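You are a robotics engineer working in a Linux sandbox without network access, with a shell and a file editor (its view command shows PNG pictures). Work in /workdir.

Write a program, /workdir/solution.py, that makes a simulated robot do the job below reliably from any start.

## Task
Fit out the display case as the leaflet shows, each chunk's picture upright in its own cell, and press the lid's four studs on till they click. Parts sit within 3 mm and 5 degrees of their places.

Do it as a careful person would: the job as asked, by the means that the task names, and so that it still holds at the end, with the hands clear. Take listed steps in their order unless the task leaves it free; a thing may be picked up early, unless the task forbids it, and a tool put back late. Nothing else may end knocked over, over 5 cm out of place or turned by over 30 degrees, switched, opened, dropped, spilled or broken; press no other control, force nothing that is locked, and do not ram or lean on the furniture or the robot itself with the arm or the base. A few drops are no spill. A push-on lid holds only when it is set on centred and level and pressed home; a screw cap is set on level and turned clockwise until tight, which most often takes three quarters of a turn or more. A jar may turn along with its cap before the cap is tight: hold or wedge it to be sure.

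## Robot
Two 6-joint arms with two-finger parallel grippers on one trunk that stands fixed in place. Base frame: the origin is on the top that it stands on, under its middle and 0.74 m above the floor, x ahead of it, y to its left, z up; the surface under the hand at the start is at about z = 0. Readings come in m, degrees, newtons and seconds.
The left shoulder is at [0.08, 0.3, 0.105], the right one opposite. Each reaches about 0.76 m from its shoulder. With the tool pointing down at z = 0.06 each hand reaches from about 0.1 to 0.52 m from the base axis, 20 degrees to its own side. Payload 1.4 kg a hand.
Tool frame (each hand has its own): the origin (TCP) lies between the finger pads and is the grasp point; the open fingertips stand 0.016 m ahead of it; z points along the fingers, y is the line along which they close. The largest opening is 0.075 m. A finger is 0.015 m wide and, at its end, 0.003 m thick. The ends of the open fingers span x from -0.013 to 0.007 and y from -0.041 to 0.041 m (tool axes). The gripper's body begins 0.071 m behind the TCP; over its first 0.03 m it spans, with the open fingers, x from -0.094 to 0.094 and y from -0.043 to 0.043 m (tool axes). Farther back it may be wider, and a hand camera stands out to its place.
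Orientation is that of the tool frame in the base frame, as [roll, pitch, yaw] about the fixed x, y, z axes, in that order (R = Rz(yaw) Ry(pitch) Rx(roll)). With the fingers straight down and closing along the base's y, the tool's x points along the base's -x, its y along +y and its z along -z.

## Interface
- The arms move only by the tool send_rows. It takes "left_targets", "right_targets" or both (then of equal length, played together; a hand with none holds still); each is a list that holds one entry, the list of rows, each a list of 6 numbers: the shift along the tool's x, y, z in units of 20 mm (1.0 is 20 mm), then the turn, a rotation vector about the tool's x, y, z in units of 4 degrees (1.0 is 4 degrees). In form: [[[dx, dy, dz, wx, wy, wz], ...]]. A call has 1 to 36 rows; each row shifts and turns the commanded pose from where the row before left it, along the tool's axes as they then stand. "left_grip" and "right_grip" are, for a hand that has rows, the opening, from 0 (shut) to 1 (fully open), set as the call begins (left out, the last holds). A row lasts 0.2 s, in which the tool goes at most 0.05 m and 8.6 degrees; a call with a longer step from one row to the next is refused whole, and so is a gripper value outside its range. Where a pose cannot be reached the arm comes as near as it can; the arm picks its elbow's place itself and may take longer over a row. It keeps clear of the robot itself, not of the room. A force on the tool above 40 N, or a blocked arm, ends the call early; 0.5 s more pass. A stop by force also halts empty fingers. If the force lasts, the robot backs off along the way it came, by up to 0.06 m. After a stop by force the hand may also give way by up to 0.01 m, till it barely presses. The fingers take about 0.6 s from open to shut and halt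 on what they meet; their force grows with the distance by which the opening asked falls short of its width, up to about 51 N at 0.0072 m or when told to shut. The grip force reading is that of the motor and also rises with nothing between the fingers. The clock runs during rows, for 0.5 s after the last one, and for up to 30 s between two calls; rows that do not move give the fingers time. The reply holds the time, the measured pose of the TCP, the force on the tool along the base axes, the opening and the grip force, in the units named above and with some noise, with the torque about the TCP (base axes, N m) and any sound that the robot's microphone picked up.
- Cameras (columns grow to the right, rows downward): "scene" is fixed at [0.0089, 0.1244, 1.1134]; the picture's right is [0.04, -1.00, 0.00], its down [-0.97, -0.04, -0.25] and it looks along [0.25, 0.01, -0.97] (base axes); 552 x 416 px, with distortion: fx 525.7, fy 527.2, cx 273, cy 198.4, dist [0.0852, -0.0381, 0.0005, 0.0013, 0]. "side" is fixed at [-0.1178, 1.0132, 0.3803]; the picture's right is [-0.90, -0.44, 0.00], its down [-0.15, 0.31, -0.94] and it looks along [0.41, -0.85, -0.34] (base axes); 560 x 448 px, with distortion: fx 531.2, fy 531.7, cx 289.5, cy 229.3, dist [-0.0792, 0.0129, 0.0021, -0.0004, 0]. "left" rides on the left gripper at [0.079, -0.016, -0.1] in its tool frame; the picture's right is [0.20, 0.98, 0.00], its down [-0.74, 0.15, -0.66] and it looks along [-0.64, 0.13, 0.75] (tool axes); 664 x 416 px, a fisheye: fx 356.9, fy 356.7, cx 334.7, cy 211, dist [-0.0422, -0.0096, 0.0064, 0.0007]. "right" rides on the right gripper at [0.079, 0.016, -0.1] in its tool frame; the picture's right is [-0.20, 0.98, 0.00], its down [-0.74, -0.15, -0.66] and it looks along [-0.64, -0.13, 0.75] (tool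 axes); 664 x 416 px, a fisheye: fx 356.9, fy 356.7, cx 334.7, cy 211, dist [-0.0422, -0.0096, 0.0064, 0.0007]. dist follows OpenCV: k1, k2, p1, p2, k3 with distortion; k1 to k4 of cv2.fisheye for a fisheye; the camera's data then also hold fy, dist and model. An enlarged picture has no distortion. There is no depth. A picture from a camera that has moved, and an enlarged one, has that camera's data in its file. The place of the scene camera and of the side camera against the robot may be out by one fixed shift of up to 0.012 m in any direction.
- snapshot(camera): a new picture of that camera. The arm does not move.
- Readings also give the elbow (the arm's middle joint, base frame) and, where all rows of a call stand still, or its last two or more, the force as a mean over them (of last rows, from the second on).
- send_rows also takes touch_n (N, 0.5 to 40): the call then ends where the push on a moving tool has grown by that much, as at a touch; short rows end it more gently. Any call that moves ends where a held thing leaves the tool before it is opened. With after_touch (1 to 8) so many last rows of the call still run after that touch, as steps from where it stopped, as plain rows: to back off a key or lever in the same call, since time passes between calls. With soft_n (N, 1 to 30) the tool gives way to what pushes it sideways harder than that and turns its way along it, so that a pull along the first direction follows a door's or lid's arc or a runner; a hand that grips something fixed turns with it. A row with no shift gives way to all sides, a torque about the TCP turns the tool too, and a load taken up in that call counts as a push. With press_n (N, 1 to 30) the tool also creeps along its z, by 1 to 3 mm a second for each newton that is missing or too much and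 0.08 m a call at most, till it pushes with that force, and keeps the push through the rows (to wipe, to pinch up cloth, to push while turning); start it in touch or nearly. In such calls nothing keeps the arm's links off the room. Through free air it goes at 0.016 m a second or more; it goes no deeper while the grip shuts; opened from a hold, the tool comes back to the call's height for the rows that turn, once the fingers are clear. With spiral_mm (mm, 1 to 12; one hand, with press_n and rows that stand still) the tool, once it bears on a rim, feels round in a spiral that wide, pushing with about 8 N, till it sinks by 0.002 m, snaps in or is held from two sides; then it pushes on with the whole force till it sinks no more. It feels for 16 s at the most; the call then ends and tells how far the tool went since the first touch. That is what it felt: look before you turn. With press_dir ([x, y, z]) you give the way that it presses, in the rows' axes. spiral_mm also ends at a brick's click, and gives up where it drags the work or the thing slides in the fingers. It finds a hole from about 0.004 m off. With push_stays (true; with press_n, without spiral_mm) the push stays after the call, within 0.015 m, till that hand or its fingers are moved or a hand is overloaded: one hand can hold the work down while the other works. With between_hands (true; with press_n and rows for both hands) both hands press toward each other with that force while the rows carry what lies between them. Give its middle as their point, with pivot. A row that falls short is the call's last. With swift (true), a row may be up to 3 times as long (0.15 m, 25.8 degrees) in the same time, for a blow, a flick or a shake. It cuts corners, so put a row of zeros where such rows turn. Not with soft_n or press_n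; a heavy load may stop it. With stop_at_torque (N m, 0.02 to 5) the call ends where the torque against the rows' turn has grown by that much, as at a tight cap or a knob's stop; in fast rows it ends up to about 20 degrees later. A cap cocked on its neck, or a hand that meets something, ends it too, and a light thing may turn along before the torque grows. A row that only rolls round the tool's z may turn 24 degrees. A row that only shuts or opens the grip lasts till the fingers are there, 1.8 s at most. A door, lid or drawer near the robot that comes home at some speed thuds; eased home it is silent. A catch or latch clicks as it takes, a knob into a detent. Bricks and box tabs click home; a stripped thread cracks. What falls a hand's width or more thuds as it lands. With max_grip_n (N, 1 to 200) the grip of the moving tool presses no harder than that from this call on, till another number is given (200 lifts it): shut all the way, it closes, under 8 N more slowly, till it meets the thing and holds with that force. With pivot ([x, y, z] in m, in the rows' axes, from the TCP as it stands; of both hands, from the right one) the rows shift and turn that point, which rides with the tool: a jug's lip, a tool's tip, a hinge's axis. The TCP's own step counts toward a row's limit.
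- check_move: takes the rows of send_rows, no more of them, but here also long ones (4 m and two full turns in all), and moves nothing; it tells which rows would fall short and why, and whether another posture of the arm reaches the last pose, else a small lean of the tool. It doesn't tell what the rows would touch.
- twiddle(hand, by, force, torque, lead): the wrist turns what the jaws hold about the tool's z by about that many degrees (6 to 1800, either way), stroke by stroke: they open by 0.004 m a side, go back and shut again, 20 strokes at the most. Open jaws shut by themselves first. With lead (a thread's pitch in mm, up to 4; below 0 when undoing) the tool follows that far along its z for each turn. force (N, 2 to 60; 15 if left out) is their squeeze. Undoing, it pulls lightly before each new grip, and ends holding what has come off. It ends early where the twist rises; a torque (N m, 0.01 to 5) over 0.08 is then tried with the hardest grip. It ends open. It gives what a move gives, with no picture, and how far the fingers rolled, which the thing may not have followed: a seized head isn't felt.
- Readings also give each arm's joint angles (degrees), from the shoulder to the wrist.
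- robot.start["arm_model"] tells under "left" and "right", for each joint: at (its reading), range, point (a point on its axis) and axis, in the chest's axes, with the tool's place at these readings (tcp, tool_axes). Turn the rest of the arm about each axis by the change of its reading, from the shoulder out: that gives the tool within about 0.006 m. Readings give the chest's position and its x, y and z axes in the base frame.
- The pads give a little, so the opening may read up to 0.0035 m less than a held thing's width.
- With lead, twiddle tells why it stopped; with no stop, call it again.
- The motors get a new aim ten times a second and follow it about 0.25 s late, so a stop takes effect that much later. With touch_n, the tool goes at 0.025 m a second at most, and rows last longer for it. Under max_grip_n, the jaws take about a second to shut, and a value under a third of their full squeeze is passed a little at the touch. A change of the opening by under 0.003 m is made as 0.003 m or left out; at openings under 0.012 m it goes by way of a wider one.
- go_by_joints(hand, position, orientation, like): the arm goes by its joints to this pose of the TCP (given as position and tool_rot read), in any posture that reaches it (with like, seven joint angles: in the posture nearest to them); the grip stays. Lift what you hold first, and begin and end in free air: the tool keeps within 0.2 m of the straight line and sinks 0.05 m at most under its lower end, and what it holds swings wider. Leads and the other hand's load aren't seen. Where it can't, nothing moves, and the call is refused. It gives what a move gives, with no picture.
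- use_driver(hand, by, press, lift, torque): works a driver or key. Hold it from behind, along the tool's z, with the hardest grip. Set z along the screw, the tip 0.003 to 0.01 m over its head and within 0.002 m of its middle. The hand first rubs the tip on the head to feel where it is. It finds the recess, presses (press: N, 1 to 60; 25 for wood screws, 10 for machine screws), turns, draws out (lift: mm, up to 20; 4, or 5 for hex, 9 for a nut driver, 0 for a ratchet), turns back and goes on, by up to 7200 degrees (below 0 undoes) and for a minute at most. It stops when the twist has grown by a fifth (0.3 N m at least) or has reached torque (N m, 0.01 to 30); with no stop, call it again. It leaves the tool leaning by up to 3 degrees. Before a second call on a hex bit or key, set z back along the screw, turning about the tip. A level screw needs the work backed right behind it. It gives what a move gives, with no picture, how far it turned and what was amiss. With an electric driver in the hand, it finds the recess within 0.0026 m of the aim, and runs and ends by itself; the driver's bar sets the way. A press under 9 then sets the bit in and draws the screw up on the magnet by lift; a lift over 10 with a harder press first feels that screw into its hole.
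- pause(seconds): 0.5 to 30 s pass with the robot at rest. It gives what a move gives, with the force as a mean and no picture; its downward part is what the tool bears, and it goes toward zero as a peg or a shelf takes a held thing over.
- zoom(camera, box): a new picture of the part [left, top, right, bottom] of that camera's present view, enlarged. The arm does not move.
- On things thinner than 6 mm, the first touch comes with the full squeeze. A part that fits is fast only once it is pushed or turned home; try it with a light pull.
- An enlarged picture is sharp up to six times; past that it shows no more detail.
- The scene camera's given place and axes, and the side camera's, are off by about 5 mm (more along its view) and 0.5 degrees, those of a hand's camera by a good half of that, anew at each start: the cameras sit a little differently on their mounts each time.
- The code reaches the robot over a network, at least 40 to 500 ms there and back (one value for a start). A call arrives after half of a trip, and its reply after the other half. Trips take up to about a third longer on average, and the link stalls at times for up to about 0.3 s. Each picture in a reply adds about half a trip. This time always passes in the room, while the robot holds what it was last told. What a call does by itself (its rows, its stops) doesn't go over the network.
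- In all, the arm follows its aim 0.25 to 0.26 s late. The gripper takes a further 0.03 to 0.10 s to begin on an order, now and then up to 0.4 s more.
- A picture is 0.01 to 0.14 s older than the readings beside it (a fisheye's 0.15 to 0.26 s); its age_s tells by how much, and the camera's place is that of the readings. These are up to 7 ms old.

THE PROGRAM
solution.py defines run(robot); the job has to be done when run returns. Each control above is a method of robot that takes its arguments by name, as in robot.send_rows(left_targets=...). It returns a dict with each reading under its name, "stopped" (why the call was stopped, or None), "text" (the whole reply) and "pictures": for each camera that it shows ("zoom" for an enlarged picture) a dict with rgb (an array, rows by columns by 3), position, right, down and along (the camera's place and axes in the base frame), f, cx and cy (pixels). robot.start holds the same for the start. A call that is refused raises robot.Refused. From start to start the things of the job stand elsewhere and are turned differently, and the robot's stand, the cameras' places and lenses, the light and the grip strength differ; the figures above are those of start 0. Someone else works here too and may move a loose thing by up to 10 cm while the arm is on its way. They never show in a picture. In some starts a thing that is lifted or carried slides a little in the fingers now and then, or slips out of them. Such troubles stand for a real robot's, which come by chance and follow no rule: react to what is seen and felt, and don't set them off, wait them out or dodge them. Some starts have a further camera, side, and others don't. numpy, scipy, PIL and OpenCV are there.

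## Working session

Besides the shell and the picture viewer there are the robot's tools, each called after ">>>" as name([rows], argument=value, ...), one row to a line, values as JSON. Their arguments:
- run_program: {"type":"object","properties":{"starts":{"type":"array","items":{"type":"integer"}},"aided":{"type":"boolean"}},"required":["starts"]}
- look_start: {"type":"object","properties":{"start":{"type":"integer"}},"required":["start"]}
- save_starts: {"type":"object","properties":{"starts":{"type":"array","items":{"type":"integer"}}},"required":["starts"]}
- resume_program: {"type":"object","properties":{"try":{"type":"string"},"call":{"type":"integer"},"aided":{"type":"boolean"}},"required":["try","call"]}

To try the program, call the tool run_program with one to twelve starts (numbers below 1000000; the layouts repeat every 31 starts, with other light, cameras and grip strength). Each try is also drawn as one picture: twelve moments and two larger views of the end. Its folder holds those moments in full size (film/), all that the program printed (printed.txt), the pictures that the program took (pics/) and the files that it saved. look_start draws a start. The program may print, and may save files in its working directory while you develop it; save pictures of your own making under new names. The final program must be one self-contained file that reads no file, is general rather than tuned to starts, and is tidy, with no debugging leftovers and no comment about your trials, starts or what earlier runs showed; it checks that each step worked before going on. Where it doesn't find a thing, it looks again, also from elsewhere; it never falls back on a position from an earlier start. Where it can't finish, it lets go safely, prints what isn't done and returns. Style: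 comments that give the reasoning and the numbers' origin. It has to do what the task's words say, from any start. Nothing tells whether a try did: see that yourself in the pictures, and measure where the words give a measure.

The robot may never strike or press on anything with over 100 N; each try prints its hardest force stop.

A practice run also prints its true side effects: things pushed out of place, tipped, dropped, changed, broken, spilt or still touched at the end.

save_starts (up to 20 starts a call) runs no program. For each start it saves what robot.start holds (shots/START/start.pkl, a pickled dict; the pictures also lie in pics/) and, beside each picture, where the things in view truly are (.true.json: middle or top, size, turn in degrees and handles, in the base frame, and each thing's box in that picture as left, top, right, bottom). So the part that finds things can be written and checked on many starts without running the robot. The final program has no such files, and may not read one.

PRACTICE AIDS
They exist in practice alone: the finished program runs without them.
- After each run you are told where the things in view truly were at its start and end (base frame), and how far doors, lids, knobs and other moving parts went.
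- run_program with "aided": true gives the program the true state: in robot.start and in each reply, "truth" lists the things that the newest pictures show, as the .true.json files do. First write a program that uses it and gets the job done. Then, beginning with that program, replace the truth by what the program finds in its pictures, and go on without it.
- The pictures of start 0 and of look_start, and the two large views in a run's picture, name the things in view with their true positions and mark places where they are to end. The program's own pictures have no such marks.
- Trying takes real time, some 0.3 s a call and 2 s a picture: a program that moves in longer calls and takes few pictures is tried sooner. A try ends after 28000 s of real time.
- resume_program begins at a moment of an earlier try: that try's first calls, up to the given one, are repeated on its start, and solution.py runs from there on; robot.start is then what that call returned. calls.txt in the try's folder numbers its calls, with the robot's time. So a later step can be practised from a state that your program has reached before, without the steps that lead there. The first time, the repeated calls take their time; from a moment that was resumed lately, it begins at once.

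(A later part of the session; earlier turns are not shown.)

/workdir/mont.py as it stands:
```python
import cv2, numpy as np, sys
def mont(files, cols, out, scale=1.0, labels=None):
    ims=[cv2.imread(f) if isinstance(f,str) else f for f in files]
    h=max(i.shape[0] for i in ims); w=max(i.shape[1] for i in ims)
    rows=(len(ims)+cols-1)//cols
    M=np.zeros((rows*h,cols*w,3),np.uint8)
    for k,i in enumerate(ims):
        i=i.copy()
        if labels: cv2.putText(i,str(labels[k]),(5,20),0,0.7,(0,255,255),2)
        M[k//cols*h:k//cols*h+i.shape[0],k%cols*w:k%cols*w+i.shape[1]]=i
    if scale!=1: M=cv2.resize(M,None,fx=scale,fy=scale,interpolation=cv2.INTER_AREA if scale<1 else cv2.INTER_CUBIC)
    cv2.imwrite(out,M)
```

```bash
cd /workdir && cat src/70_room.py src/80_parts.py
```

```text
# ---------------------------------------------------------------- the room: looking, and keeping clear

class Thing(Frame):
    """A thing on the table. How it is searched for: stencil, the height and reach of that, the grid's
    pitch, the turns to try, and the share of its outline that must show for it to count as seen."""

    stencil, level, reach, pitch, yaws, enough = None, 0.0, 0.2, 5 * MM, (0.0,), 0.55
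    vague = 1.2         # how far off the stencil's best place may be, in pitches
    least = 20          # with fewer edge points, a find may be a stretch of some other thing

    def __init__(self, belief, name, shape):
        super().__init__(belief, belief, np.eye(4), np.eye(6))
        self.name, self.shape, self.known = name, shape, False

    def stand(self, T, shift, angle):
        """Believe it to stand flat on the table at about T."""
        self.reset(self.belief, standing(*T[:2, 3], yaw_of(T)), spread([shift, shift, 0.2 * MM], [0.001, 0.001, angle]))

    def guesses(self, picture, area):
        return sweep(picture, self.stencil, self.level, self.reach, self.pitch, self.yaws, area)


class Case(Thing):
    stencil, level, yaws, least = staticmethod(case_stencil), RIM, np.arange(0, 180, 4) * DEG, 120
    enough = 0.5

    def guesses(self, picture, area):
        """From above it looks the same either way round, so its front is taken to face as it did."""
        return [T if T[:3, 0] @ self.T[:3, 0] > 0 else T @ HALF_TURN for T in super().guesses(picture, area)]


class Rack(Thing):
    stencil, level, pitch, yaws, enough = staticmethod(rack_stencil), 0.0325, 4 * MM, np.arange(0, 360, 5) * DEG, 0.5
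    least = 60

    def guesses(self, picture, area):
        """But for the long divider's ends, it looks the same the other way round."""
        for T in super().guesses(picture, area):
            yield from (T, T @ standing(0, RACK_SEATS[3][1, 3], np.pi))


class Pin(Thing):
    least = 10


class Leaflet(Thing):
    stencil, reach, yaws, enough, vague = staticmethod(leaflet_stencil), 0.25, np.arange(-40, 41, 2) * DEG, 0.7, 4

    def guesses(self, picture, area):
        """The foot of the back wall looks much the same, but has no mat beyond its ends."""
        back = mat_bounds(picture)[1, 0]
        return [T for T in super().guesses(picture, area) if T[0, 3] < back - 0.05]


# The robot's own fixed parts: each arm's foot plate with the space over it that the robot refuses
# to enter, each arm's column, and the camera mast between them.
FIXTURES = [(Shape([(box((-40, 40), (-102, 102), (0, 4)), HIDING), (box((-27, 27), (-95, 95), (0, 45)), HIDING),
                    (np.vstack([circle(0.036, z, 12) for z in (0, 0.06)]), HIDING),
                    (np.vstack([circle(0.056, z, 12) for z in (0.06, 0.145)]), HIDING)]), standing(*base[:2]))
            for base in BASES.values()]
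FIXTURES += [(Shape([(np.vstack([circle(0.052, z, 12) for z in (0, 0.06)]), HIDING)]), np.eye(4))]
MAST = Shape([(box((-250, 35), (-32, 32), (0, 800)), HIDING)]), np.eye(4)       # it leans back within this
FOLDED = np.array([-55, 146, 25, 0, 0]) * DEG       # all joints but the swing: low and short, so it hides little


def lookouts():
    """Postures from which a hand's camera overlooks the table, either aslant or straight down."""
    postures = []
    for reach in 0.18, 0.27, 0.36:
        q = joints_for("left", pose(BASES["left"] + [reach, 0, 0.03], about(1, np.pi)))
        for swing, wrist in itertools.product(range(-130, 131, 13), [(0, 0), (0, 90), (0, -90), (-30, 90), (30, -90)]):
            postures.append(np.r_[swing * DEG, q[1:4], np.radians(wrist)])
    return np.array(postures)


LOOKOUTS = lookouts()


class Room:
    def __init__(self, robot):
        self.robot, self.belief = robot, Belief()
        self.arms = [Arm(robot, side, self.belief) for side in BASES]
        self.lenses = {name: Picture(robot.start["pictures"][name], name) for name in ("scene", *BASES)}
        self.cameras = {arm.side: arm.camera for arm in self.arms}
        self.cameras["scene"] = Frame(self.belief, self.belief, self.lenses["scene"].T, spread([0.007, 0.007, 0.01], 0.6 * DEG))
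        self.things, self.mat = [], None

    # ---- pictures

    def picture(self, camera, box=None):
        if box is None:
            result = Picture(self.robot.snapshot(camera=camera)["pictures"][camera], camera)
        else:
            result = Picture(self.robot.zoom(camera=camera, box=[int(v) for v in box])["pictures"]["zoom"], camera)
        result.T = self.cameras[camera].T
        trace("picture", result)
        return result

    def close_up(self, camera, points):
        """A picture enlarged to these points of the room, as far as they are in view."""
        lens = self.lenses[camera]
        uv = lens.project(carry(inverse(self.cameras[camera].T), points))
        size = np.array([lens.width, lens.height])
        low, high = np.clip(uv.min(0) - 12, 0, size), np.clip(uv.max(0) + 12, 0, size)
        return self.picture(camera, np.r_[low, high] if (high - low > 20).all() else None)

    def sharp_scene(self):
        whole = self.picture("scene")
        size = np.array([whole.width, whole.height])
        boxes = [np.r_[np.maximum(size * cell // 3 - 6, 0), np.minimum(size * (cell + 1) // 3 + 6, size)]
                 for cell in np.array(list(np.ndindex(3, 3)))]
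        return mosaic(whole, [self.picture("scene", box) for box in boxes])

    def calibrate_camera(self, arm):
        """Find how a hand's camera sits from where it sees the open fingers."""
        guess, J = self.belief.between(arm.camera, arm)
        fit = fit_edges(self.lenses[arm.side], FingerOutline(arm.gap), guess, J @ self.belief.cov @ J.T)
        if fit.share > 0.4:
            self.belief.learn(J, fit, spread(0.15 * MM, 0.15 * DEG))

    # ---- measuring and finding

    def solids(self, without=(), arms=()):
        return (FIXTURES + [(thing.shape, thing.T) for thing in self.things if thing.known and thing not in without] +
                [solid for arm in arms for solid in arm.solids()])

    def hidden(self, camera, points, solids):
        view = inverse(self.cameras[camera].T)
        X = carry(view, points)
        return cast([(shape, view @ T) for shape, T in solids], unit(X))[0] < np.linalg.norm(X, axis=1)

    def hand_of(self, frame):
        while frame is not self.belief and frame not in self.arms:
            frame = frame.parent
        return frame

    def fit(self, thing, picture, cov):
        """Fit a thing about where it is believed to be. What stands or rides with it shifts along with it."""
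        view = inverse(self.cameras[picture.camera].T)
        guess = view @ thing.T
        along = [other for other in self.things
                 if other.known and other is not thing and self.hand_of(other) is self.hand_of(thing)]
        fixed = [(shape, view @ T) for shape, T in self.solids(along + [thing], self.arms * picture.shows_arms)]
        along = [(other.shape, inverse(thing.T) @ other.T) for other in along]
        fit = thing.shape.fit(picture, guess, cov + spread(0.05 * MM, 0.02 * DEG),
                              lambda T: fixed + [(shape, T @ offset) for shape, offset in along])
        trace("fit", thing, [picture], guess, cov, fit, fixed + [(shape, fit.T @ offset) for shape, offset in along])
        return fit

    def doubt(self, thing, fit, picture):
        """The error that a fit has however good it looks. Blur and my sizes misplace an edge a little,
        which in a small thing makes a large error of distance and tilt."""
        eye = inverse(fit.T)[:3, 3] - thing.shape.middle
        share = 0.001 + (0.05 * MM + thing.shape.smear * length(eye) / picture.focal[0]) / thing.shape.high[0]
        return spread(0.1 * MM, share * np.array([2, 2, 0.5])) + np.pad(np.outer(eye, eye) * share ** 2, (0, 3))

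    def measure(self, thing, picture, *slacks):
        """Refine a thing's pose from a picture; False if it is not seen. It may have moved by the first slack or,
        if that gives no good fit, by the next; the arm may then also be further off than was thought."""
        camera, tried = self.cameras[picture.camera], []
        _, J = self.belief.between(camera, thing)
        arms = [arm for arm in self.arms if (arm is camera.parent) != (arm is self.hand_of(thing))]
        astray = sum(J[:, arm.span][:, :6] @ J[:, arm.span][:, :6].T for arm in arms)
        for k, slack in enumerate(slacks):
            fit = self.fit(thing, picture, 2 * J @ self.belief.cov @ J.T + slack + astray * ((0.2 + 0.6 * k) * DEG) ** 2)
            tried.append((fit.share * (fit.count >= thing.least / 2) - 0.07 * k, k, fit))
            if max(tried)[0] > thing.enough + 0.2:
                break
        share, k, fit = max(tried)
        if share < thing.enough:
            return False
        doubt = self.doubt(thing, fit, picture)
        self.belief.loosen(thing, slacks[k])
        for arm, angle in itertools.product(arms, (0.1, 0.2, 0.3, 0.5)):
            if self.belief.surprise(J, fit, doubt) > 3.5:
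                trace("surprise", self.belief.surprise(J, fit, doubt))
                arm.loosen(angle * DEG)
        trace("measured", self, thing, camera, fit, doubt)
        self.belief.learn(J, fit, doubt)
        return True

    def find(self, thing, picture, area=TABLE):
        """Search a picture for a thing that stands somewhere on the table."""
        camera, before = self.cameras[picture.camera], (thing.parent, thing.local, self.belief.cov.copy())
        riders = [other for other in self.things if thing in (other, other.parent)]
        others, tried = self.solids(riders, self.arms * picture.shows_arms), []
        picture.T = camera.T

        def possible(T):
            """On the mat and, if it is small, not just a detail of some other thing."""
            behind = picture.on_level(picture.pixel(carry(T, [thing.shape.middle])), 5 * MM)
            return (((T[:2, 3] > self.mat[0] - 0.03) & (T[:2, 3] < self.mat[1] + 0.03)).all() and
                    (thing.shape.radius > 0.05 or not self.hidden(picture.camera, behind, others)[0]))

        for guess in thing.guesses(picture, area):
            if not possible(guess):
                continue
            thing.stand(guess, 0.1, 1.0)
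            G, J = self.belief.between(camera, thing)
            ray = unit(inverse(G)[:3, 3])       # the guess tells the direction in which it lies, and its turn
            told = np.pad(np.eye(3) - np.outer(ray, ray), (0, 3)) / (thing.vague * thing.pitch) ** 2
            told[5, 5] = (3 * DEG) ** -2
            fit = self.fit(thing, picture, np.linalg.inv(np.linalg.inv(J @ self.belief.cov @ J.T) + told))
            tried.append((fit.share * (fit.count >= thing.least) * possible(camera.T @ fit.T), len(tried), guess, J, fit))
            if len(tried) == 6 or (len(tried) % 2 == 0 and max(tried)[0] > thing.enough + 0.15):
                break
        if not tried or max(tried)[0] < thing.enough:
            thing.parent, thing.local, self.belief.cov = before
            return False
        _, _, guess, J, fit = max(tried)
        thing.stand(guess, 0.1, 1.0)
        self.belief.learn(J, fit, self.doubt(thing, fit, picture))
        thing.known = True
        return True

    # ---- keeping clear

    def clearance(self, arm, q, gap, load=None, without=(), other_arm=True):
        """For each row of joint angles, the least distance of the arm from anything else.
        load is (thing, its pose in the hand); the things in without do not count."""
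        balls = hand_balls(arm.side, gap)
        if load:
            thing, held = load
            points = np.vstack([thing.shape.corners[::1 + len(thing.shape.corners) // 24], thing.shape.edges[::5, :3]])
            balls = np.vstack([balls, np.c_[carry(held, points), np.zeros(len(points))]])
            without = [*without, thing]
        T = tool_pose(arm.side, q)
        hand = balls[:, :3] @ T[:, :3, :3].transpose(0, 2, 1) + T[:, None, :3, 3]
        limbs, thickness = limb_balls(arm.side, q)
        points, radii = np.concatenate([hand, limbs[:, 2:]], 1), np.r_[balls[:, 3], thickness[2:]]
        # The table, and the walls that stand along the mat's far and right edges.
        room = np.minimum(points[..., 2], np.minimum(self.mat[1, 0] - points[..., 0], points[..., 1] - self.mat[0, 1]) - 0.01)
        for shape, place in [MAST] + self.solids(without, [other for other in self.arms if other is not arm and other_arm]):
            room = np.minimum(room, shape.clearance(place, points) - shape.berth)
        own = np.linalg.norm(hand[:, :, None] - limbs[:, None, :4], axis=3) - thickness[:4] - balls[:, 3:]
        return np.minimum((room - radii).min(1), own.min((1, 2)) - 0.01)

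    def route(self, arm, goal, gap):
        """A clear path of joint angles: straight if that will do, else by the shortest detour among many tried."""
        load = arm.load and (arm.load, arm.load.local)
        start, rng = arm.joints, np.random.default_rng(0)
        ends = self.clearance(arm, np.array([start, goal]), gap, load)
        lifted = joints_for(arm.side, tool_pose(arm.side, np.array([start, goal])) + pose(0.04 * UP) - np.eye(4))
        routes = [[], list(lifted), [np.r_[start[0], FOLDED]], [np.r_[goal[0], FOLDED]],
                  [np.r_[start[0], FOLDED], np.r_[goal[0], FOLDED]]]
        for size in np.linspace(0.1, 0.9, 120):
            corners = start + np.outer(np.sort(rng.random(2)), goal - start)
            routes.append(corners + rng.standard_normal(6) * size * [0.4, 0.6, 0.6, 0.6, 0, 0.6])
            corners[:, 1:4] = LOOKOUTS[rng.integers(len(LOOKOUTS)), 1:4]        # drawn in, with the hand hanging down
            routes.append(corners + rng.standard_normal((2, 6)) * size * [0.2, 0.1, 0.1, 0.1, 0, 1.0])
        routes = [np.array([start, *corners, goal]) for corners in routes
                  if all(((q > LOWEST + 0.04) & (q < HIGHEST - 0.04)).all() and q[2] > 0.5 for q in corners)]
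        for corners in sorted(routes, key=lambda r: np.linalg.norm(np.diff(r, axis=0), axis=1).sum()):
            path = np.vstack([np.linspace(a, b, int(np.abs(b - a).max() / (3 * DEG)) + 3) for a, b in zip(corners, corners[1:])])
            # Two centimetres of room, but near either end no more than there is at that end.
            from_ends = np.abs(path[:, None] - [start, goal]).max(2)
            needed = np.minimum(0.02, (ends - 2 * MM + 0.03 * from_ends).min(1))
            if (self.clearance(arm, path, gap, load) >= needed).all():
                return path
        raise Setback(f"no clear way for the {arm.side} arm")

    def travel(self, arm, goal, gap=None):
        for other in self.arms:
            if other is not arm and np.abs(other.q[1:] - FOLDED).max() > 0.2:
                self.park(other)
        arm.follow(self.route(arm, goal, max(arm.gap, gap or 0)), gap=gap)

    def park(self, arm, keep_in_view=None):
        """Fold an arm away, swung to where it hides the fewest of these points from the scene camera."""
        outward = np.sign(BASES[arm.side][1])
        postures = np.array([np.r_[swing * outward * DEG, FOLDED] for swing in (10, 0, -15, 40, -35, 70, 100, 130)])
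        room = self.clearance(arm, postures, arm.gap)
        postures = postures[room >= min(0.025, room.max())]
        if keep_in_view is not None:
            postures = sorted(postures, key=lambda q: self.hidden("scene", keep_in_view, arm.solids(q)).sum())
        for posture in postures:
            if np.abs(arm.joints - posture).max() < 0.1:
                return
            with contextlib.suppress(Setback):
                return arm.follow(self.route(arm, posture, arm.gap))
        raise Setback(f"no room to fold the {arm.side} arm")

    def look_from_elsewhere(self, points, facing=None, arms=None):
        """Bring a hand's camera to where it sees most of these points (of faces with these normals).
        Gives its picture and which points it shows; no picture if none can be seen."""
        views = []
        for arm in arms or self.arms:
            postures = LOOKOUTS[self.clearance(arm, LOOKOUTS, arm.gap, other_arm=False) > 0.025]
            hand = [(hand_shape(WIDEST), inverse(arm.camera.local))]
            for q, T in zip(postures, tool_pose(arm.side, postures) @ arm.camera.local):
                X, toward = carry(inverse(T), points), unit(T[:3, 3] - points)
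                distance = np.linalg.norm(X, axis=1)
                square = (toward * (UP if facing is None else facing)).sum(1)
                shows = self.lenses[arm.side].inside(self.lenses[arm.side].project(X), 30) & (square > 0.4) & (distance < 0.42)
                shows[shows] = np.isinf(cast(hand, unit(X[shows]))[0])
                views.append(((shows * (1 + square - distance)).sum(), arm, q, shows))
        for worth, arm, q, shows in sorted(views, key=lambda view: -view[0])[:5]:
            if worth > 0:
                with contextlib.suppress(Setback):
                    self.travel(arm, q, None if arm.load else WIDEST)
                    return self.picture(arm.side), shows
        return None, None

    def overview(self):
        """A sharp picture of the whole table, put together from two postures of the arms so that they hide little."""
        first = self.sharp_scene()
        if self.mat is None:
            self.mat = mat_bounds(first)
        arms = [solid for arm in self.arms for solid in arm.solids()]
        points, _, shows = from_above(first, 0, 0.02, self.mat)
        unseen = points[shows][self.hidden("scene", points[shows], arms)]
        for arm in self.arms:
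            self.park(arm, unseen)
        second = self.sharp_scene()
        pixels = np.stack(np.meshgrid(np.arange(0, first.width, 8), np.arange(0, first.height, 8)), -1)
        ground = first.on_level(pixels.reshape(-1, 2), 0)
        covered = self.hidden("scene", ground, [solid for arm in self.arms for solid in arm.solids()])
        covered = cv2.dilate(np.float32(covered).reshape(pixels.shape[:2]), np.ones((5, 5)))
        covered *= ~self.hidden("scene", ground, arms).reshape(covered.shape)
        blend = cv2.resize(cv2.blur(covered, (3, 3)), (first.width, first.height))[..., None]
        second.rgb, second.shows_arms = second.rgb + blend * (first.rgb - second.rgb), False
        trace("overview", self, second)
        return second


# ---------------------------------------------------------------- the parts and the ways to hold them

CARRY_HEIGHT = 0.105        # of the tool: a held part then passes 2 cm or more over the case and its lid
HALF_TURN = standing(0, 0, np.pi)


def grip_set(yaws, tilts, tip_height, contact=(-0.5, 10.5), along=0.0):
    """Tool poses in a part's frame, and a cost for each. The hand only ever tilts about the line along
    which it closes, so the pads stay upright. The pads' point contact (x, z in mm) lies over the part's
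    middle, or that far from it toward the camera; the fingers' lowest corner is at tip_height."""
    grips, costs = [], []
    for (yaw, cost), tilt in itertools.product(yaws, tilts):
        R = about(1, np.pi - tilt * DEG)
        lowest = min((R @ [x, 0, 15.5])[2] for x in (FINGER_EDGE, -5.5))
        place = np.array([-along - (R @ [contact[0], 0, contact[1]])[0], 0, tip_height - lowest]) * MM
        grips.append(standing(0, 0, yaw * DEG) @ pose(place, R))
        costs.append(cost + (tilt / 22) ** 2)
    return np.array(grips), np.array(costs)


def over(T, rise):
    """Where the tool waits before it goes to T: straight up by rise, then back along its own axis."""
    back = np.maximum(CARRY_HEIGHT - T[..., 2, 3] - rise, 0.015)
    result = T.copy()
    result[..., :3, 3] += rise * UP - back[..., None] * T[..., :3, 2]
    return result


class Part(Thing):
    """A thing to be fitted. seats are its allowed poses on its site, the case or a pin; width is what the fingers close on,
    opening what they come with; depth is how far it goes straight down into its seat."""

    symmetric, gives, tolerance = True, (1.0, 0.7, 0.7, 1.0), np.array([6, 6, 9]) * MM

    def __init__(self, name, shape, site, seat):
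        super().__init__(site.belief, name, shape)
        self.site, self.seat, self.fitted, self.clicked = site, seat, False, False

    @property
    def seats(self):
        return [self.seat, self.seat @ HALF_TURN][:1 + self.symmetric]

    def settle_in(self, planned):
        """Closing fingers draw a part to their middle and may turn it a little."""
        self.local = shifted(self.local, [0, -self.local[1, 3], 0])
        self.loosen(self.gives[0] * MM, np.array(self.gives[1:]) * DEG)


class Divider(Part):
    width, opening, depth, enough = (3 * MM, 8 * MM), 0.02, 0.036, 0.45

    def settle_in(self, planned):
        super().settle_in(planned)
        self.assume(self.parent, planned, [0.1, 0.3 * MM, 0.1], [0.5 * DEG, 1.0, 0.3 * DEG])     # its faces lie on the pads


class LongDivider(Divider):
    # Held between the middle notch and the next.
    grips, costs = grip_set([(0, 0), (180, 0)], range(-10, 31, 5), 12, along=-18)


class ShortDivider(Divider):
    # Held off its middle, so that the fingers end up beside the long divider.
    grips, costs = grip_set([(0, 0), (180, 0)], range(-10, 31, 5), 14, along=27)


class ChunkPart(Part):
    level, reach, pitch, enough, symmetric = 0.01, 0.027, 3 * MM, 0.45, False
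    width, opening, depth, gives = (0.025, 0.039), 0.052, 0.036, (1.5, 1.5, 1.5, 7.0)
    tolerance = np.array([1.9, 1.9, 5]) * MM
    # Its flattest sides are those above and below the picture.
    grips, costs = grip_set([(0, 0), (180, 0), (90, 0.5), (270, 0.5)], range(-30, 51, 5), 4, contact=(-2.5, 8))

    def guesses(self, picture, area):
        return [standing(*picture.on_level(uv, CHUNK_HEIGHT)[:2], yaw)
                for _, colour, uv, yaw in chunks_in(picture, *area.ravel()) if colour == self.shape.colour]


class LidPart(Part):
    stencil, level, reach, pitch, enough = staticmethod(brass_stencil), 0.0135, 0.024, 2 * MM, 0.4
    width, opening, depth = (0.017, 0.024), 0.04, 0.03
    grips, costs = grip_set([(yaw, 0) for yaw in range(0, 360, 30)], range(-10, 41, 5), 7)

    def guesses(self, picture, area):
        for knob in super().guesses(picture, area):
            yaw, haze = lid_yaw(picture, knob[:3, 3])
            if haze > 0.2:
                yield knob @ standing(0, 0, yaw)


class Stud(Part):
    stencil, level, reach, pitch, enough = staticmethod(brass_stencil), 0.008, 0.024, 2 * MM, 0.45
    width, opening, depth = (0.012, 0.018), 0.032, 0.02
    grips, costs = grip_set([(yaw, 0) for yaw in range(0, 360, 15)], range(-30, 56, 5), 4)

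    @property
    def seats(self):
        return [self.seat @ standing(0, 0, yaw * DEG) for yaw in range(0, 360, 15)]
```

```bash
cd /workdir && cat src/50_kin.py src/55_hand.py src/60_belief.py; cat exp/trace.py st.py exp/e5.py
```

```text
# ---------------------------------------------------------------- the arm's kinematics
# Lengths and ranges are those of robot.start["arm_model"]. My six joints: swing about the
# upright, three pitches (shoulder, elbow, wrist), the wrist's sideways lean, and the roll.

BASES = {"left": np.array([0.06, 0.3, 0.105]), "right": np.array([0.06, -0.3, 0.105])}
SHOULDER, UPPER_ARM, FOREARM, FOREARM_BEND, WRIST_LINK = 0.02, 0.264, 0.2522, 13.76 * DEG, 0.074
WRIST_TO_TCP = np.array([0.0445, 0.0, 0.166])
LOWEST = np.array([-148, -88, 2, -88, -88, -118]) * DEG
HIGHEST = np.array([148, 118, 175, 88, 88, 118]) * DEG


def about(axis, angles):
    """Rotation matrices about x, y or z (0, 1, 2) for an array of angles."""
    R = np.zeros(np.shape(angles) + (3, 3))
    i, j = (axis + 1) % 3, (axis + 2) % 3
    R[..., axis, axis] = 1
    R[..., i, i] = R[..., j, j] = np.cos(angles)
    R[..., j, i] = np.sin(angles)
    R[..., i, j] = -R[..., j, i]
    return R


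def skeleton(side, q):
    """Shoulder, elbow, forearm's end and wrist centre (... x 4 x 3) at joint angles q (... x 6)."""
    pitch = np.cumsum(q[..., 1:4], -1) - [0, FOREARM_BEND, 0]
    links = np.stack([np.sin(pitch), 0 * pitch, np.cos(pitch)], -1) * [[UPPER_ARM], [FOREARM], [WRIST_LINK]]
    points = np.cumsum(np.concatenate([0 * links[..., :1, :] + [SHOULDER, 0, 0], links], -2), -2)
    return BASES[side] + points @ about(2, -q[..., 0])


def tool_pose(side, q):
    T = np.zeros(q.shape[:-1] + (4, 4))
    T[..., :3, :3] = about(2, q[..., 0]) @ about(1, q[..., 1:4].sum(-1)) @ about(0, q[..., 4]) @ about(2, q[..., 5])
    T[..., :3, 3] = skeleton(side, q)[..., 3, :] + T[..., :3, :3] @ WRIST_TO_TCP
    T[..., 3, 3] = 1
    return T


def joints_for(side, T, beyond=np.nan):
    """Joint angles, elbow up, for tool poses (... x 4 x 4). Past the arm's length, the cosine of its bend is beyond."""
    wrist = T[..., :3, 3] - T[..., :3, :3] @ WRIST_TO_TCP - BASES[side]
    swing = np.arctan2(wrist[..., 1], wrist[..., 0])
    R = about(2, -swing) @ T[..., :3, :3]
    pitch = np.arctan2(R[..., 0, 2], R[..., 2, 2]) % (2 * np.pi)
    lean = -np.arcsin(np.clip(R[..., 1, 2], -1, 1))
    roll = np.arctan2(R[..., 1, 0], R[..., 1, 1])
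    out = np.hypot(wrist[..., 0], wrist[..., 1]) - SHOULDER - WRIST_LINK * np.sin(pitch)
    up = wrist[..., 2] - WRIST_LINK * np.cos(pitch)
    cosine = (out ** 2 + up ** 2 - UPPER_ARM ** 2 - FOREARM ** 2) / (2 * UPPER_ARM * FOREARM)
    bend = np.arccos(np.where(np.abs(cosine) < 1, cosine, beyond))
    shoulder = np.arctan2(out, up) - np.arctan2(FOREARM * np.sin(bend), UPPER_ARM + FOREARM * np.cos(bend))
    elbow = bend + FOREARM_BEND
    return np.stack([swing, shoulder, elbow, pitch - shoulder - elbow, lean, roll], -1)


# ---------------------------------------------------------------- the hand
# Tool frame, millimetres. A finger's edge toward the camera is straight; the other one slants.
# Each level: z, x of the slanting edge, thickness.

FINGER_LEVELS = [(15.5, -5.5, 3), (-12, -31, 8), (-34, -51, 17), (-47, -92, 23), (-55, -92, 26)]
FINGER_EDGE, WIDEST = 7, 0.075
MOUNTS = {"left": nudge([0.079, -0.016, -0.1, -0.5997, -0.488, 1.3039]),        # the cameras, as designed
          "right": nudge([0.079, 0.016, -0.1, -0.515, -0.6326, 1.69])}


def finger_corners(gap, side, extra=0.0):
    """A finger's four corners at each level, grown by extra millimetres."""
    inner = gap / 2 / MM
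    return np.array([box((x - 1.4 * extra, FINGER_EDGE + extra),
                         (side * (inner - extra / 2), side * (inner + thickness + extra)), (z + extra,))
                     for z, x, thickness in FINGER_LEVELS])


@functools.lru_cache(None)
def hand_shape(gap):
    pieces = [box((-95, 10), (-50, 50), (-86, -51)), box((-75, -14), (-30, 30), (-190, -86)),
              box((66, 104), (-34, 34), (-128, -93)), box((-14, 70), (-22, 22), (-140, -105))]
    for side in -1, 1:
        levels = finger_corners(gap, side, 1.2)
        pieces += [np.vstack(pair) for pair in zip(levels, levels[1:])]
    return Shape([(points, HIDING) for points in pieces])


def hand_balls(side, gap):
    """The hand as balls (x, y, z, radius): bare points on the fingers' ends, with room to spare elsewhere."""
    balls = [(0.085, MOUNTS[side][1, 3], -0.11, 0.019), (0.05, 0, -0.12, 0.016), (0.015, 0, -0.125, 0.016)]
    balls += [(x, y, -0.069, 0.024) for x in (-0.08, -0.043, -0.006) for y in (-0.033, 0, 0.033)]
    balls += [(-0.0445, 0, z, 0.036) for z in (-0.11, -0.14, -0.17)]
    for finger in -1, 1:
        levels = finger_corners(gap, finger)
        for k, radius, count in (0, 0.0, 7), (1, 2 * MM, 3), (2, 5 * MM, 3):
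            points = np.linspace(levels[k], levels[k + 1], count)[k > 0:].reshape(-1, 3)
            balls += [(*point, radius) for point in points]
    return np.array(balls)


def limb_balls(side, q):
    """Upper arm, forearm and wrist motors as balls: centres (... x n x 3) and radii."""
    joints = skeleton(side, q)
    motor = joints[..., 3, :] + (about(2, q[..., 0]) @ about(1, q[..., 1:4].sum(-1)))[..., 0] * -0.065
    shares = np.array([[0.6, 0.4, 0], [0.4, 0.6, 0], [0.2, 0.8, 0], [0, 1, 0], [0, 0.7, 0.3], [0, 0.35, 0.65], [0, 0, 1]])
    centres = [shares @ joints[..., :3, :], motor[..., None, :], (motor + joints[..., 2, :] - joints[..., 3, :])[..., None, :]]
    return np.concatenate(centres, -2), np.array([0.036, 0.036, 0.04, 0.07, 0.06, 0.05, 0.045, 0.045, 0.025])


class FingerOutline:
    """The open fingers as their own camera sees them; fitting it tells how the camera sits on the hand."""

    def __init__(self, gap):
        g = gap / 2 / MM
        strokes = [((7, g + 20.34, -42), (7, g + 10.32, -18)), ((7, g + 6.81, -7), (7, g + 3.44, 12)),
                   ((7, g + 2.2, 15.48), (7, g + 0.5, 15.48)), ((-10.32, g, 10), (-38.51, g + 1.5, -22))]
        one = np.vstack([line(np.array(a) * MM, np.array(b) * MM, pitch * MM)
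                         for (a, b), pitch in zip(strokes, (1.9, 1.4, 0.4, 1.9))])
        self.edges = np.vstack([one, one * [1, -1, 1, 1, -1, 1]])
        self.steps = np.outer(np.repeat([1, -1], len(one)), [-0.05, -0.2, 0.6])

    def outline(self, picture, T, others):
        _, uv, normal = edge_pixels(picture, T, self.edges)
        keep = picture.inside(uv)
        return self.edges[keep, :3], normal[keep], self.steps[keep]


# ---------------------------------------------------------------- what is believed about the room

class Belief:
    """One Kalman filter over all that is uncertain: the cameras' seats, the errors of the arms'
    readings and the things' poses. A picture of one thing so improves the aim at all others.
    It also serves as the room's own frame."""

    def __init__(self):
        self.cov, self.members = np.zeros((0, 0)), []

    def admit(self, member, cov):
        member.span = slice(len(self.cov), len(self.cov) + len(cov))
        self.cov = np.pad(self.cov, (0, len(cov)))
        self.members.append(member)
        self.loosen(member, cov)

    def loosen(self, member, cov, keep=1.0):
        """Keep that share of what was known of a member, and add this much uncertainty."""
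        keep = np.ones(len(cov)) * keep
        self.cov[member.span] *= keep[:, None]
        self.cov[:, member.span] *= keep
        self.cov[member.span, member.span] += cov

    def locate(self):
        return np.eye(4), np.zeros((6, len(self.cov)))

    def between(self, a, b):
        """Pose of b in the frame of a, and how it changes with the filter's state."""
        (A, Ja), (B, Jb) = a.locate(), b.locate()
        G = inverse(A) @ B
        return G, Jb - adjoint(inverse(G)) @ Ja

    def surprise(self, J, fit, floor):
        """By how many standard deviations a fit would shift the belief."""
        own = J @ self.cov @ J.T
        pull = np.linalg.solve(np.eye(6) + fit.information @ (own + floor), fit.pull)
        return np.sqrt(abs(pull @ own @ pull))

    def learn(self, J, fit, floor):
        """Take in a fit; floor is the error that the models and lenses leave however good it looks."""
        damping = np.linalg.inv(np.eye(6) + fit.information @ (J @ self.cov @ J.T + floor))
        gain = self.cov @ J.T @ damping
        change = gain @ fit.pull
        self.cov = self.cov - gain @ fit.information @ J @ self.cov
        self.cov = (self.cov + self.cov.T) / 2
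        for member in self.members:
            member.correct(change[member.span])


class Frame:
    """A roughly known pose that rides on a parent: the room, a hand or another thing."""

    def __init__(self, belief, parent, local, cov):
        self.belief, self.parent, self.local = belief, parent, local
        belief.admit(self, cov)

    @property
    def T(self):
        return self.locate()[0]

    def locate(self):
        T, J = self.parent.locate()
        J = adjoint(inverse(self.local)) @ J
        J[:, self.span] += np.eye(6)
        return T @ self.local, J

    def correct(self, change):
        self.local = self.local @ nudge(change)

    def loosen(self, shift, angle):
        self.belief.loosen(self, spread(shift, angle))

    def assume(self, frame, T, shift, angle):
        """Take it as known, to within so much, that it lies at pose T in another frame."""
        (believed, J), information = self.belief.between(frame, self), np.linalg.inv(spread(shift, angle))
        self.belief.learn(J, Fit(T, None, information, information @ as_six(inverse(believed) @ T)), 0)

    def reset(self, parent, local, cov):
        self.parent, self.local = parent, local
        self.belief.loosen(self, cov, keep=0.0)

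    def ride_on(self, parent):
        self.local, J = self.belief.between(parent, self)
        self.parent = parent
        change = np.eye(len(self.belief.cov))
        change[self.span] = J
        self.belief.cov = change @ self.belief.cov @ change.T


import pickle, time, os
np.set_printoptions(precision=2, suppress=True, linewidth=250)
U_=np.r_[[MM]*3,[DEG]*3]
_st={'n':0,'t0':time.time(),'calls':0,'pics':[]}
def log(*a):
    with open('log.txt','a') as f: print('%4d %3d'%(time.time()-_st['t0'],_st['calls']),*a,file=f)
def trace(kind,*a):
    if kind=='send':
        side,n,opt,r=a; _st['calls']+=1; _st['truth']=r.get('truth',_st.get('truth'))
        extra=[l for l in r['text'].split('\n') if not l.startswith(('left_','right_','clock','chest','left joints','right joints'))]
        log('  send',side[0],n,{k:(round(v,2) if isinstance(v,float) else v) for k,v in opt.items() if k!='press_dir'},np.array(r[side+'_position'])/MM,'F',r.get(side+'_mean force',r[side+'_contact_force']),'gap',r[side+'_finger_gap'],r['stopped'] or '',*extra)
    elif kind=='overview':
        job,m=a; d=dict(m.__dict__); d['rgb']=np.clip(m.rgb,0,255).astype('uint8')
        pickle.dump({'start':job.robot.start,'q':[x.q for x in job.arms],'mos':d,'mat':job.mat},open('over.pkl','wb'))
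    elif kind=='setback':
        dump(a[1])
        import traceback; log('SETBACK#%d'%_st['dumps'],a[0],'@',' '.join(f.name for f in traceback.extract_tb(__import__('sys').exc_info()[2])[1:]))
    elif kind=='left':
        job,part,seat=a; t=''
        c=tr('disp'); key=part.name[:5] if part not in job.studs+[job.lid] else 'press' if part in job.studs else 'clear'
        key='red' if key.startswith('red') else key
        if c and tr(key):
            C=standing(*c[0][0][:2],c[0][1]*DEG)@inverse(job.case.T)@part.site.T@seat; b=min(tr(key),key=lambda x:length(x[0]-C[:3,3]))
            t='TRUE %s yaw %.0f tilt %s'%((carry(inverse(C),b[0])/MM).round(1),(b[1]-yaw_of(C)/DEG+90)%180-90,b[2])
        log('LEFT',part.name,(as_six(inverse(seat)@inverse(part.site.T)@part.T)/U_).round(1),'max %.1f'%(np.abs(job.off_seat(part,seat)).max()/MM),t)
    elif kind=='measured':
        job,thing,cam,fit,doubt=a; arm=cam.parent
        if arm in job.arms:
            with open('meas.pkl','ab') as f: pickle.dump(dict(n=_st['n'],name=thing.name,side=arm.side,q=arm.q,load=arm.load and arm.load.name,held=job.hand_of(thing) is arm,parent=getattr(thing.parent,'name',None),G=fit.T,info=fit.information,pull=fit.pull,guess=inverse(cam.T)@thing.T,doubt=doubt,T=thing.T,cam=cam.local,err=arm.error.copy(),truth=_st.get('truth'),share=fit.share,F=arm.reply[arm.side+'_contact_force']),f)
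    elif kind=='picture':
        _st['calls']+=1; a[0].n=len(_st['pics']); _st['pics'].append(0)
    elif kind=='fit':
        thing,pics,guess,cov,fit,others=a; _st['n']+=1
        log('  fit#%d'%_st['n'],thing.name,pics[0].camera,len(pics),'share %.2f n %d'%(fit.share,fit.count),'d',as_six(inverse(guess)@fit.T)/U_,'sd',np.sqrt(np.diag(fit.cov))/U_)
        ims=[]
        for pic in pics:
            im=np.ascontiguousarray((255*(np.clip(pic.rgb[...,::-1],0,255)/255)**0.75).astype('uint8'))
            for T,col in ((guess,(0,0,255)),(fit.T,(0,255,255))):
                if isinstance(thing.shape,Chunk): X=np.vstack([circle(.0135,.019,30),line((-.007,-.0106,.019),(.007,-.0106,.019),2*MM)[:,:3]])
                else: X=thing.shape.outline(pic,T,others)[0] if T is fit.T else thing.shape.corners
                for uv in pic.project(carry(T,X)): cv2.circle(im,tuple(np.int32(np.clip(uv,-1e4,1e4)*16)),9,col,-1,cv2.LINE_AA,4)
            if pic.width>700:
                c=np.clip(pic.project(fit.T[:3,3]).astype(int)-[300,220],0,[pic.width-600,pic.height-440]); im=im[c[1]:c[1]+440,c[0]:c[0]+600]
            ims.append(cv2.imencode('.jpg',im,[1,88])[1])
        with open('fits.pkl','ab') as f: pickle.dump((_st['n'],thing.name,ims,[getattr(p,'n',0) if p.width<700 else -1 for p in pics],guess,fit.T,cov,[({k:getattr(getattr(s,'knob',s),k) for k in ('faces','materials','middle','radius')} if s is not LID else None,T) for s,T in others if length(carry(T,s.middle)-fit.T[:3,3])<s.radius+thing.shape.radius+.15],fit.share),f)
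    else: log(kind,*a)
def dump(job):
    M=job.belief.members; idx=lambda m: None if m is None else -1 if m is job.belief else M.index(m)
    S=[{k:(idx(v) if k in('parent','load') else v) for k,v in m.__dict__.items() if k in('parent','load','local','error','q','gap','known','fitted','command','reading')} for m in M]
    _st['dumps']=_st.get('dumps',0)+1
    pickle.dump({'S':S,'cov':job.belief.cov,'mat':job.mat,'truth':_st.get('truth')},open('state%d.pkl'%_st['dumps'],'wb'))
def tr(name): return [(t['centre'],t['yaw'],t['tilt']) for t in _st['truth'] or [] if t['name'].startswith(name)]
# restore(run, n) -> job at setback n
from dev import *
import dev
class R: Refused=KeyError
def restore(run,n):
    d=pickle.load(open(f'runs/{run}/state{n}.pkl','rb')); r=R(); r.start=pickle.load(open(f'runs/{run}/over.pkl','rb'))['start']
    job=Job(r); M=job.belief.members
    for m,s in zip(M,d['S']):
        for k,v in s.items(): setattr(m,k,(None if v is None else job.belief if v==-1 else M[v]) if k in('parent','load') else v)
    job.belief.cov,job.mat,job.truth=d['cov'],d['mat'],d['truth']; job.regroup(); job.front_known=True
    return job
import traceback
def run(robot):
    try: Job(robot).work(); log('DONE')
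    except Exception: log(traceback.format_exc())
```

```bash
cd /workdir && cat dev.py; ls runs | tail -15; ls runs/022_start13 | head -30; grep -n "check_move" runs/022_start13/calls.txt | head -5; grep -n "refused" runs/022_start13/log.txt | head -5; grep -n "mat_bounds" -A28 src/45_find.py | head -50
```

```text
import glob,pickle,sys,json,time
import numpy as np
np.set_printoptions(precision=4, suppress=True, linewidth=200)
def trace(*a): pass
for _f in sorted(glob.glob('/workdir/src/*.py')): exec(compile(open(_f).read(),_f,'exec'))
from mont import mont
U=U_=np.r_[[MM]*3,[DEG]*3]
def draw(pic,shape,T,others=(),z=2,im=None,col=None):
    if im is None: im=cv2.resize((255*(pic.rgb[...,::-1]/255)**0.75).astype('uint8'),None,fx=z,fy=z,interpolation=cv2.INTER_CUBIC)
    if isinstance(shape,Chunk): X=np.vstack([circle(.0135,.019,40),line((-.007,-.0106,.019),(.007,-.0106,.019),MM)[:,:3]]); st=np.ones((len(X),1))
    else: X,n,st=shape.outline(pic,T,others)
    for uv,s in zip(pic.project(carry(T,X)),st):
        cv2.circle(im,tuple(np.int32(((uv+.5)*z-.5)*16)),12,col or ((0,255,255) if s.any() else (255,255,0)),-1,cv2.LINE_AA,4)
    return im
020_start9
021_start1
021_start2
022_start12
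022_start13
022_start14
022_start15
022_start16
022_start17
022_start18
022_start19
022_start2
022_start20
022_start22
022_start6
calls.txt
film
film.png
fits.pkl
log.txt
meas.pkl
over.pkl
pics
printed.txt
solution.py
state1.pkl
state10.pkl
state2.pkl
state3.pkl
state4.pkl
state5.pkl
state6.pkl
state7.pkl
state8.pkl
state9.pkl
25:25 51.0 s check_move
26:26 51.2 s check_move
34:34 66.3 s check_move
35:35 66.5 s check_move
51:51 101.5 s check_move
204: 508 124 refused left [-63.86  36.23  80.1   59.5   -2.75 -33.27]
206: 508 124 refused left [-68.89  35.17  81.8   59.92   3.92  51.49]
208: 508 124 refused left [-67.64  24.67  97.99  41.17 -11.92 -35.45]
210: 509 124 refused left [-63.56  26.87  94.37  47.53  16.66  55.28]
212: 509 124 refused left [-62.76  40.77  73.38  65.86  -0.   -32.27]
150:def mat_bounds(picture):
151-    """How far the mat is seen to reach: [[least x, least y], [most x, most y]]."""
152-    points, tints, shows = from_above(picture, 0, 4 * MM)
153-    mat = shows & (mat_like(tints) > 0.5) & (tints[..., 1] < -0.1) & (tints[..., 2] > 3)
154-    seen = points[cv2.morphologyEx(np.uint8(mat), cv2.MORPH_OPEN, np.ones((9, 9))) > 0][:, :2]
155-    return np.array([np.percentile(seen, 0.3, 0), np.percentile(seen, 99.7, 0)])
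156-
157-
```

```bash
cd /workdir && sed -n 190,206p runs/022_start13/log.txt | sed 's/ sd .*//' | cut -c1-170; sed -n 136,152p runs/022_start13/calls.txt; grep -n "refused\|plan \|LEFT" runs/022_start19/log.txt | awk '{print $4,$5}' | uniq -c | awk '{printf "%s %s %s; ", $1,$2,$3}' | cut -c1-1500; cat exp/e6.py
```

```text
 488 114   send r 7 {} [ 147.4 -250.1   45.1] F [-0.02, -0.39, 0.23] gap 0.052 
 489 115   fit#82 red chunk right 1 share 0.89 n 2285 d [-0.48  0.52  0.33  0.08  0.07 -0.03]
 490 116   send r 7 {} [ 145.8 -247.2   20.8] F [0.73, -0.59, 0.18] gap 0.052 
 490 116 at grasp [ 0.65 -0.52  0.22 -0.09  0.2   0.19]
 492 117   send r 5 {'right_grip': 0.0} [ 145.7 -246.7   20.6] F [-0.28, -0.32, 0.45] gap 0.033 
 495 118   send r 11 {} [ 160.9 -250.7  104.6] F [-0.95, -0.14, -0.74] gap 0.033 
 498 119   send r 9 {} [231.7 -70.4 107.6] F [-1.64, -1.01, -0.67] gap 0.033 
 499 120   fit#83 red chunk right 1 share 0.89 n 2285 d [-0.01  1.05  0.43  0.02  0.22 -0.11]
 499 120 in hand red chunk [  -6.47    0.01   18.51 -121.88  122.25  -10.84]
 503 121   send r 14 {} [224.5 -62.8  25.6] F [0.43, 0.1, 0.35] gap 0.033 
 505 122   send r 7 {'press_n': 2} [224.5 -62.8  23.1] F [0.14, -0.35, 1.67] gap 0.033 
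 506 123   send r 5 {'right_grip': 0.69} [224.  -62.7  22.8] F [0.35, 0.14, 0.65] gap 0.052 
 507 124   send r 9 {} [234.8 -67.2 105.6] F [-0.77, -0.14, -0.58] gap 0.052 
 507 124 plan red chunk at [ 0.23 -0.07  0.  ] cost 0.83 direct 0.83 left tilt 5 None
 508 124 refused left [-63.86  36.23  80.1   59.5   -2.75 -33.27]
 508 124 plan red chunk at [ 0.23 -0.07  0.  ] cost 1.12 direct 1.12 left tilt 5 None
 508 124 refused left [-68.89  35.17  81.8   59.92   3.92  51.49]
136 255.8 s send_rows
137 257.6 s send_rows
138 260.5 s send_rows
139 262.9 s send_rows
140 263.0 s snapshot
141 266.6 s send_rows
142 268.6 s send_rows
143 270.4 s send_rows
144 272.9 s send_rows
145 273.1 s check_move
146 273.3 s check_move
147 273.4 s check_move
148 273.8 s check_move
149 274.1 s check_move
150 274.5 s check_move
151 274.6 s check_move
152 274.8 s check_move
1 plan long; 1 LEFT long; 1 plan short; 1 LEFT short; 1 plan short; 1 LEFT short; 1 plan short; 1 LEFT short; 2 plan red; 1 refused left; 1 plan red; 1 refused left; 1 plan red; 1 refused left; 1 plan red; 1 refused left; 1 plan red; 1 refused left; 2 plan red; 1 refused left; 1 plan red; 1 refused left; 1 plan red; 1 refused left; 2 plan red; 1 refused left; 1 plan red; 1 refused left; 1 plan red; 1 refused left; 2 plan red; 1 refused left; 1 plan red; 1 refused left; 1 plan red; 1 refused left; 2 plan red; 1 refused left; 1 plan red; 1 refused left; 1 plan red; 1 refused left; 1 plan red; 1 refused left; 1 plan red; 1 refused left; 1 plan red; 1 red chunk; 1 left [-71.16; 1 red chunk; 1 left [-66.09; 1 red chunk; 1 left [-67.02; 1 red chunk; 1 left [-76.18; 1 red chunk; 1 left [-65.6; 1 red chunk; 1 left [-63.09; 2 red chunk; 1 left [-68.72; 1 red chunk; 1 left [-64.6; 2 red chunk; 1 left [-69.06; 1 red chunk; 1 left [-72.98; 2 red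 chunk; 1 left [-62.77; 1 red chunk; 1 left [-58.41; 2 red chunk; 1 left [-73.51; 1 red chunk; 1 left [-72.28; 2 red chunk; 1 left [-75.95; 2 red chunk; 1 left [-37.2; 1 red chunk; 1 left [-43.4; 1 red chunk; 1 left [-33.46; 1 red chunk; 1 left [-41.88; 2 red chunk; 1 left [-44.8; 1 red chunk; 1 left [-40.47; 1 red chunk; 1 left [-38.36; 1 red chunk; 1 left [-41.28; 1 red chunk; 1 left [-48.79; 1 red chunk; 1 left [-40.11; 1 red chunk; 1 left [-42.22; 2 red chunk; 3 yellow chunk; 3 blue chunk; 2 pink chunk; 1 green chunk; 1 left [; 1 green chunk; 
def run(robot):
    job=Job(robot); job.mat=np.array([[-1,-1],[1,1.]]); rng=np.random.default_rng(int(abs(robot.start['left_position'][0]*1e6+robot.start['left_position'][2]*1e4)))
    arm=job.arms[0]; job.park(job.arms[1]); arm.grip(0.052); out=[]
    t0=time.time()
    while len(out)<700 and time.time()-t0<400:
        c=BASES['left'][:2] if rng.random()<0.7 else np.array([0,0.0])
        r=rng.uniform(0.06,0.17); a=rng.uniform(-np.pi,np.pi)
        T=standing(c[0]+r*np.cos(a),c[1]+r*np.sin(a),rng.uniform(-np.pi,np.pi),rng.choice([0.02,0.02,0.05,0.1]))@pose(R=about(1,np.pi-rng.uniform(-50,50)*DEG)@about(0,rng.choice([0,0,1])*rng.uniform(-20,20)*DEG))
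        if np.isinf(arm.strain(T)): continue
        q=joints_for('left',T); room=job.clearance(arm,q[None],0.052)[0]
        if room<-0.02: continue
        Ts=tool_pose('left',np.linspace(arm.q,q,13)); Ts[0]=arm.command
        rows=[(as_six(inverse(A)@B)/arm.ROW).tolist() for A,B in zip(Ts,Ts[1:])]
        try: r=robot.check_move(left_targets=[rows]); out.append((q,r['text']))
        except robot.Refused as e: out.append((q,'REF'+str(e)))
    pickle.dump((arm.q,out,r),open('cm.pkl','wb'))
```

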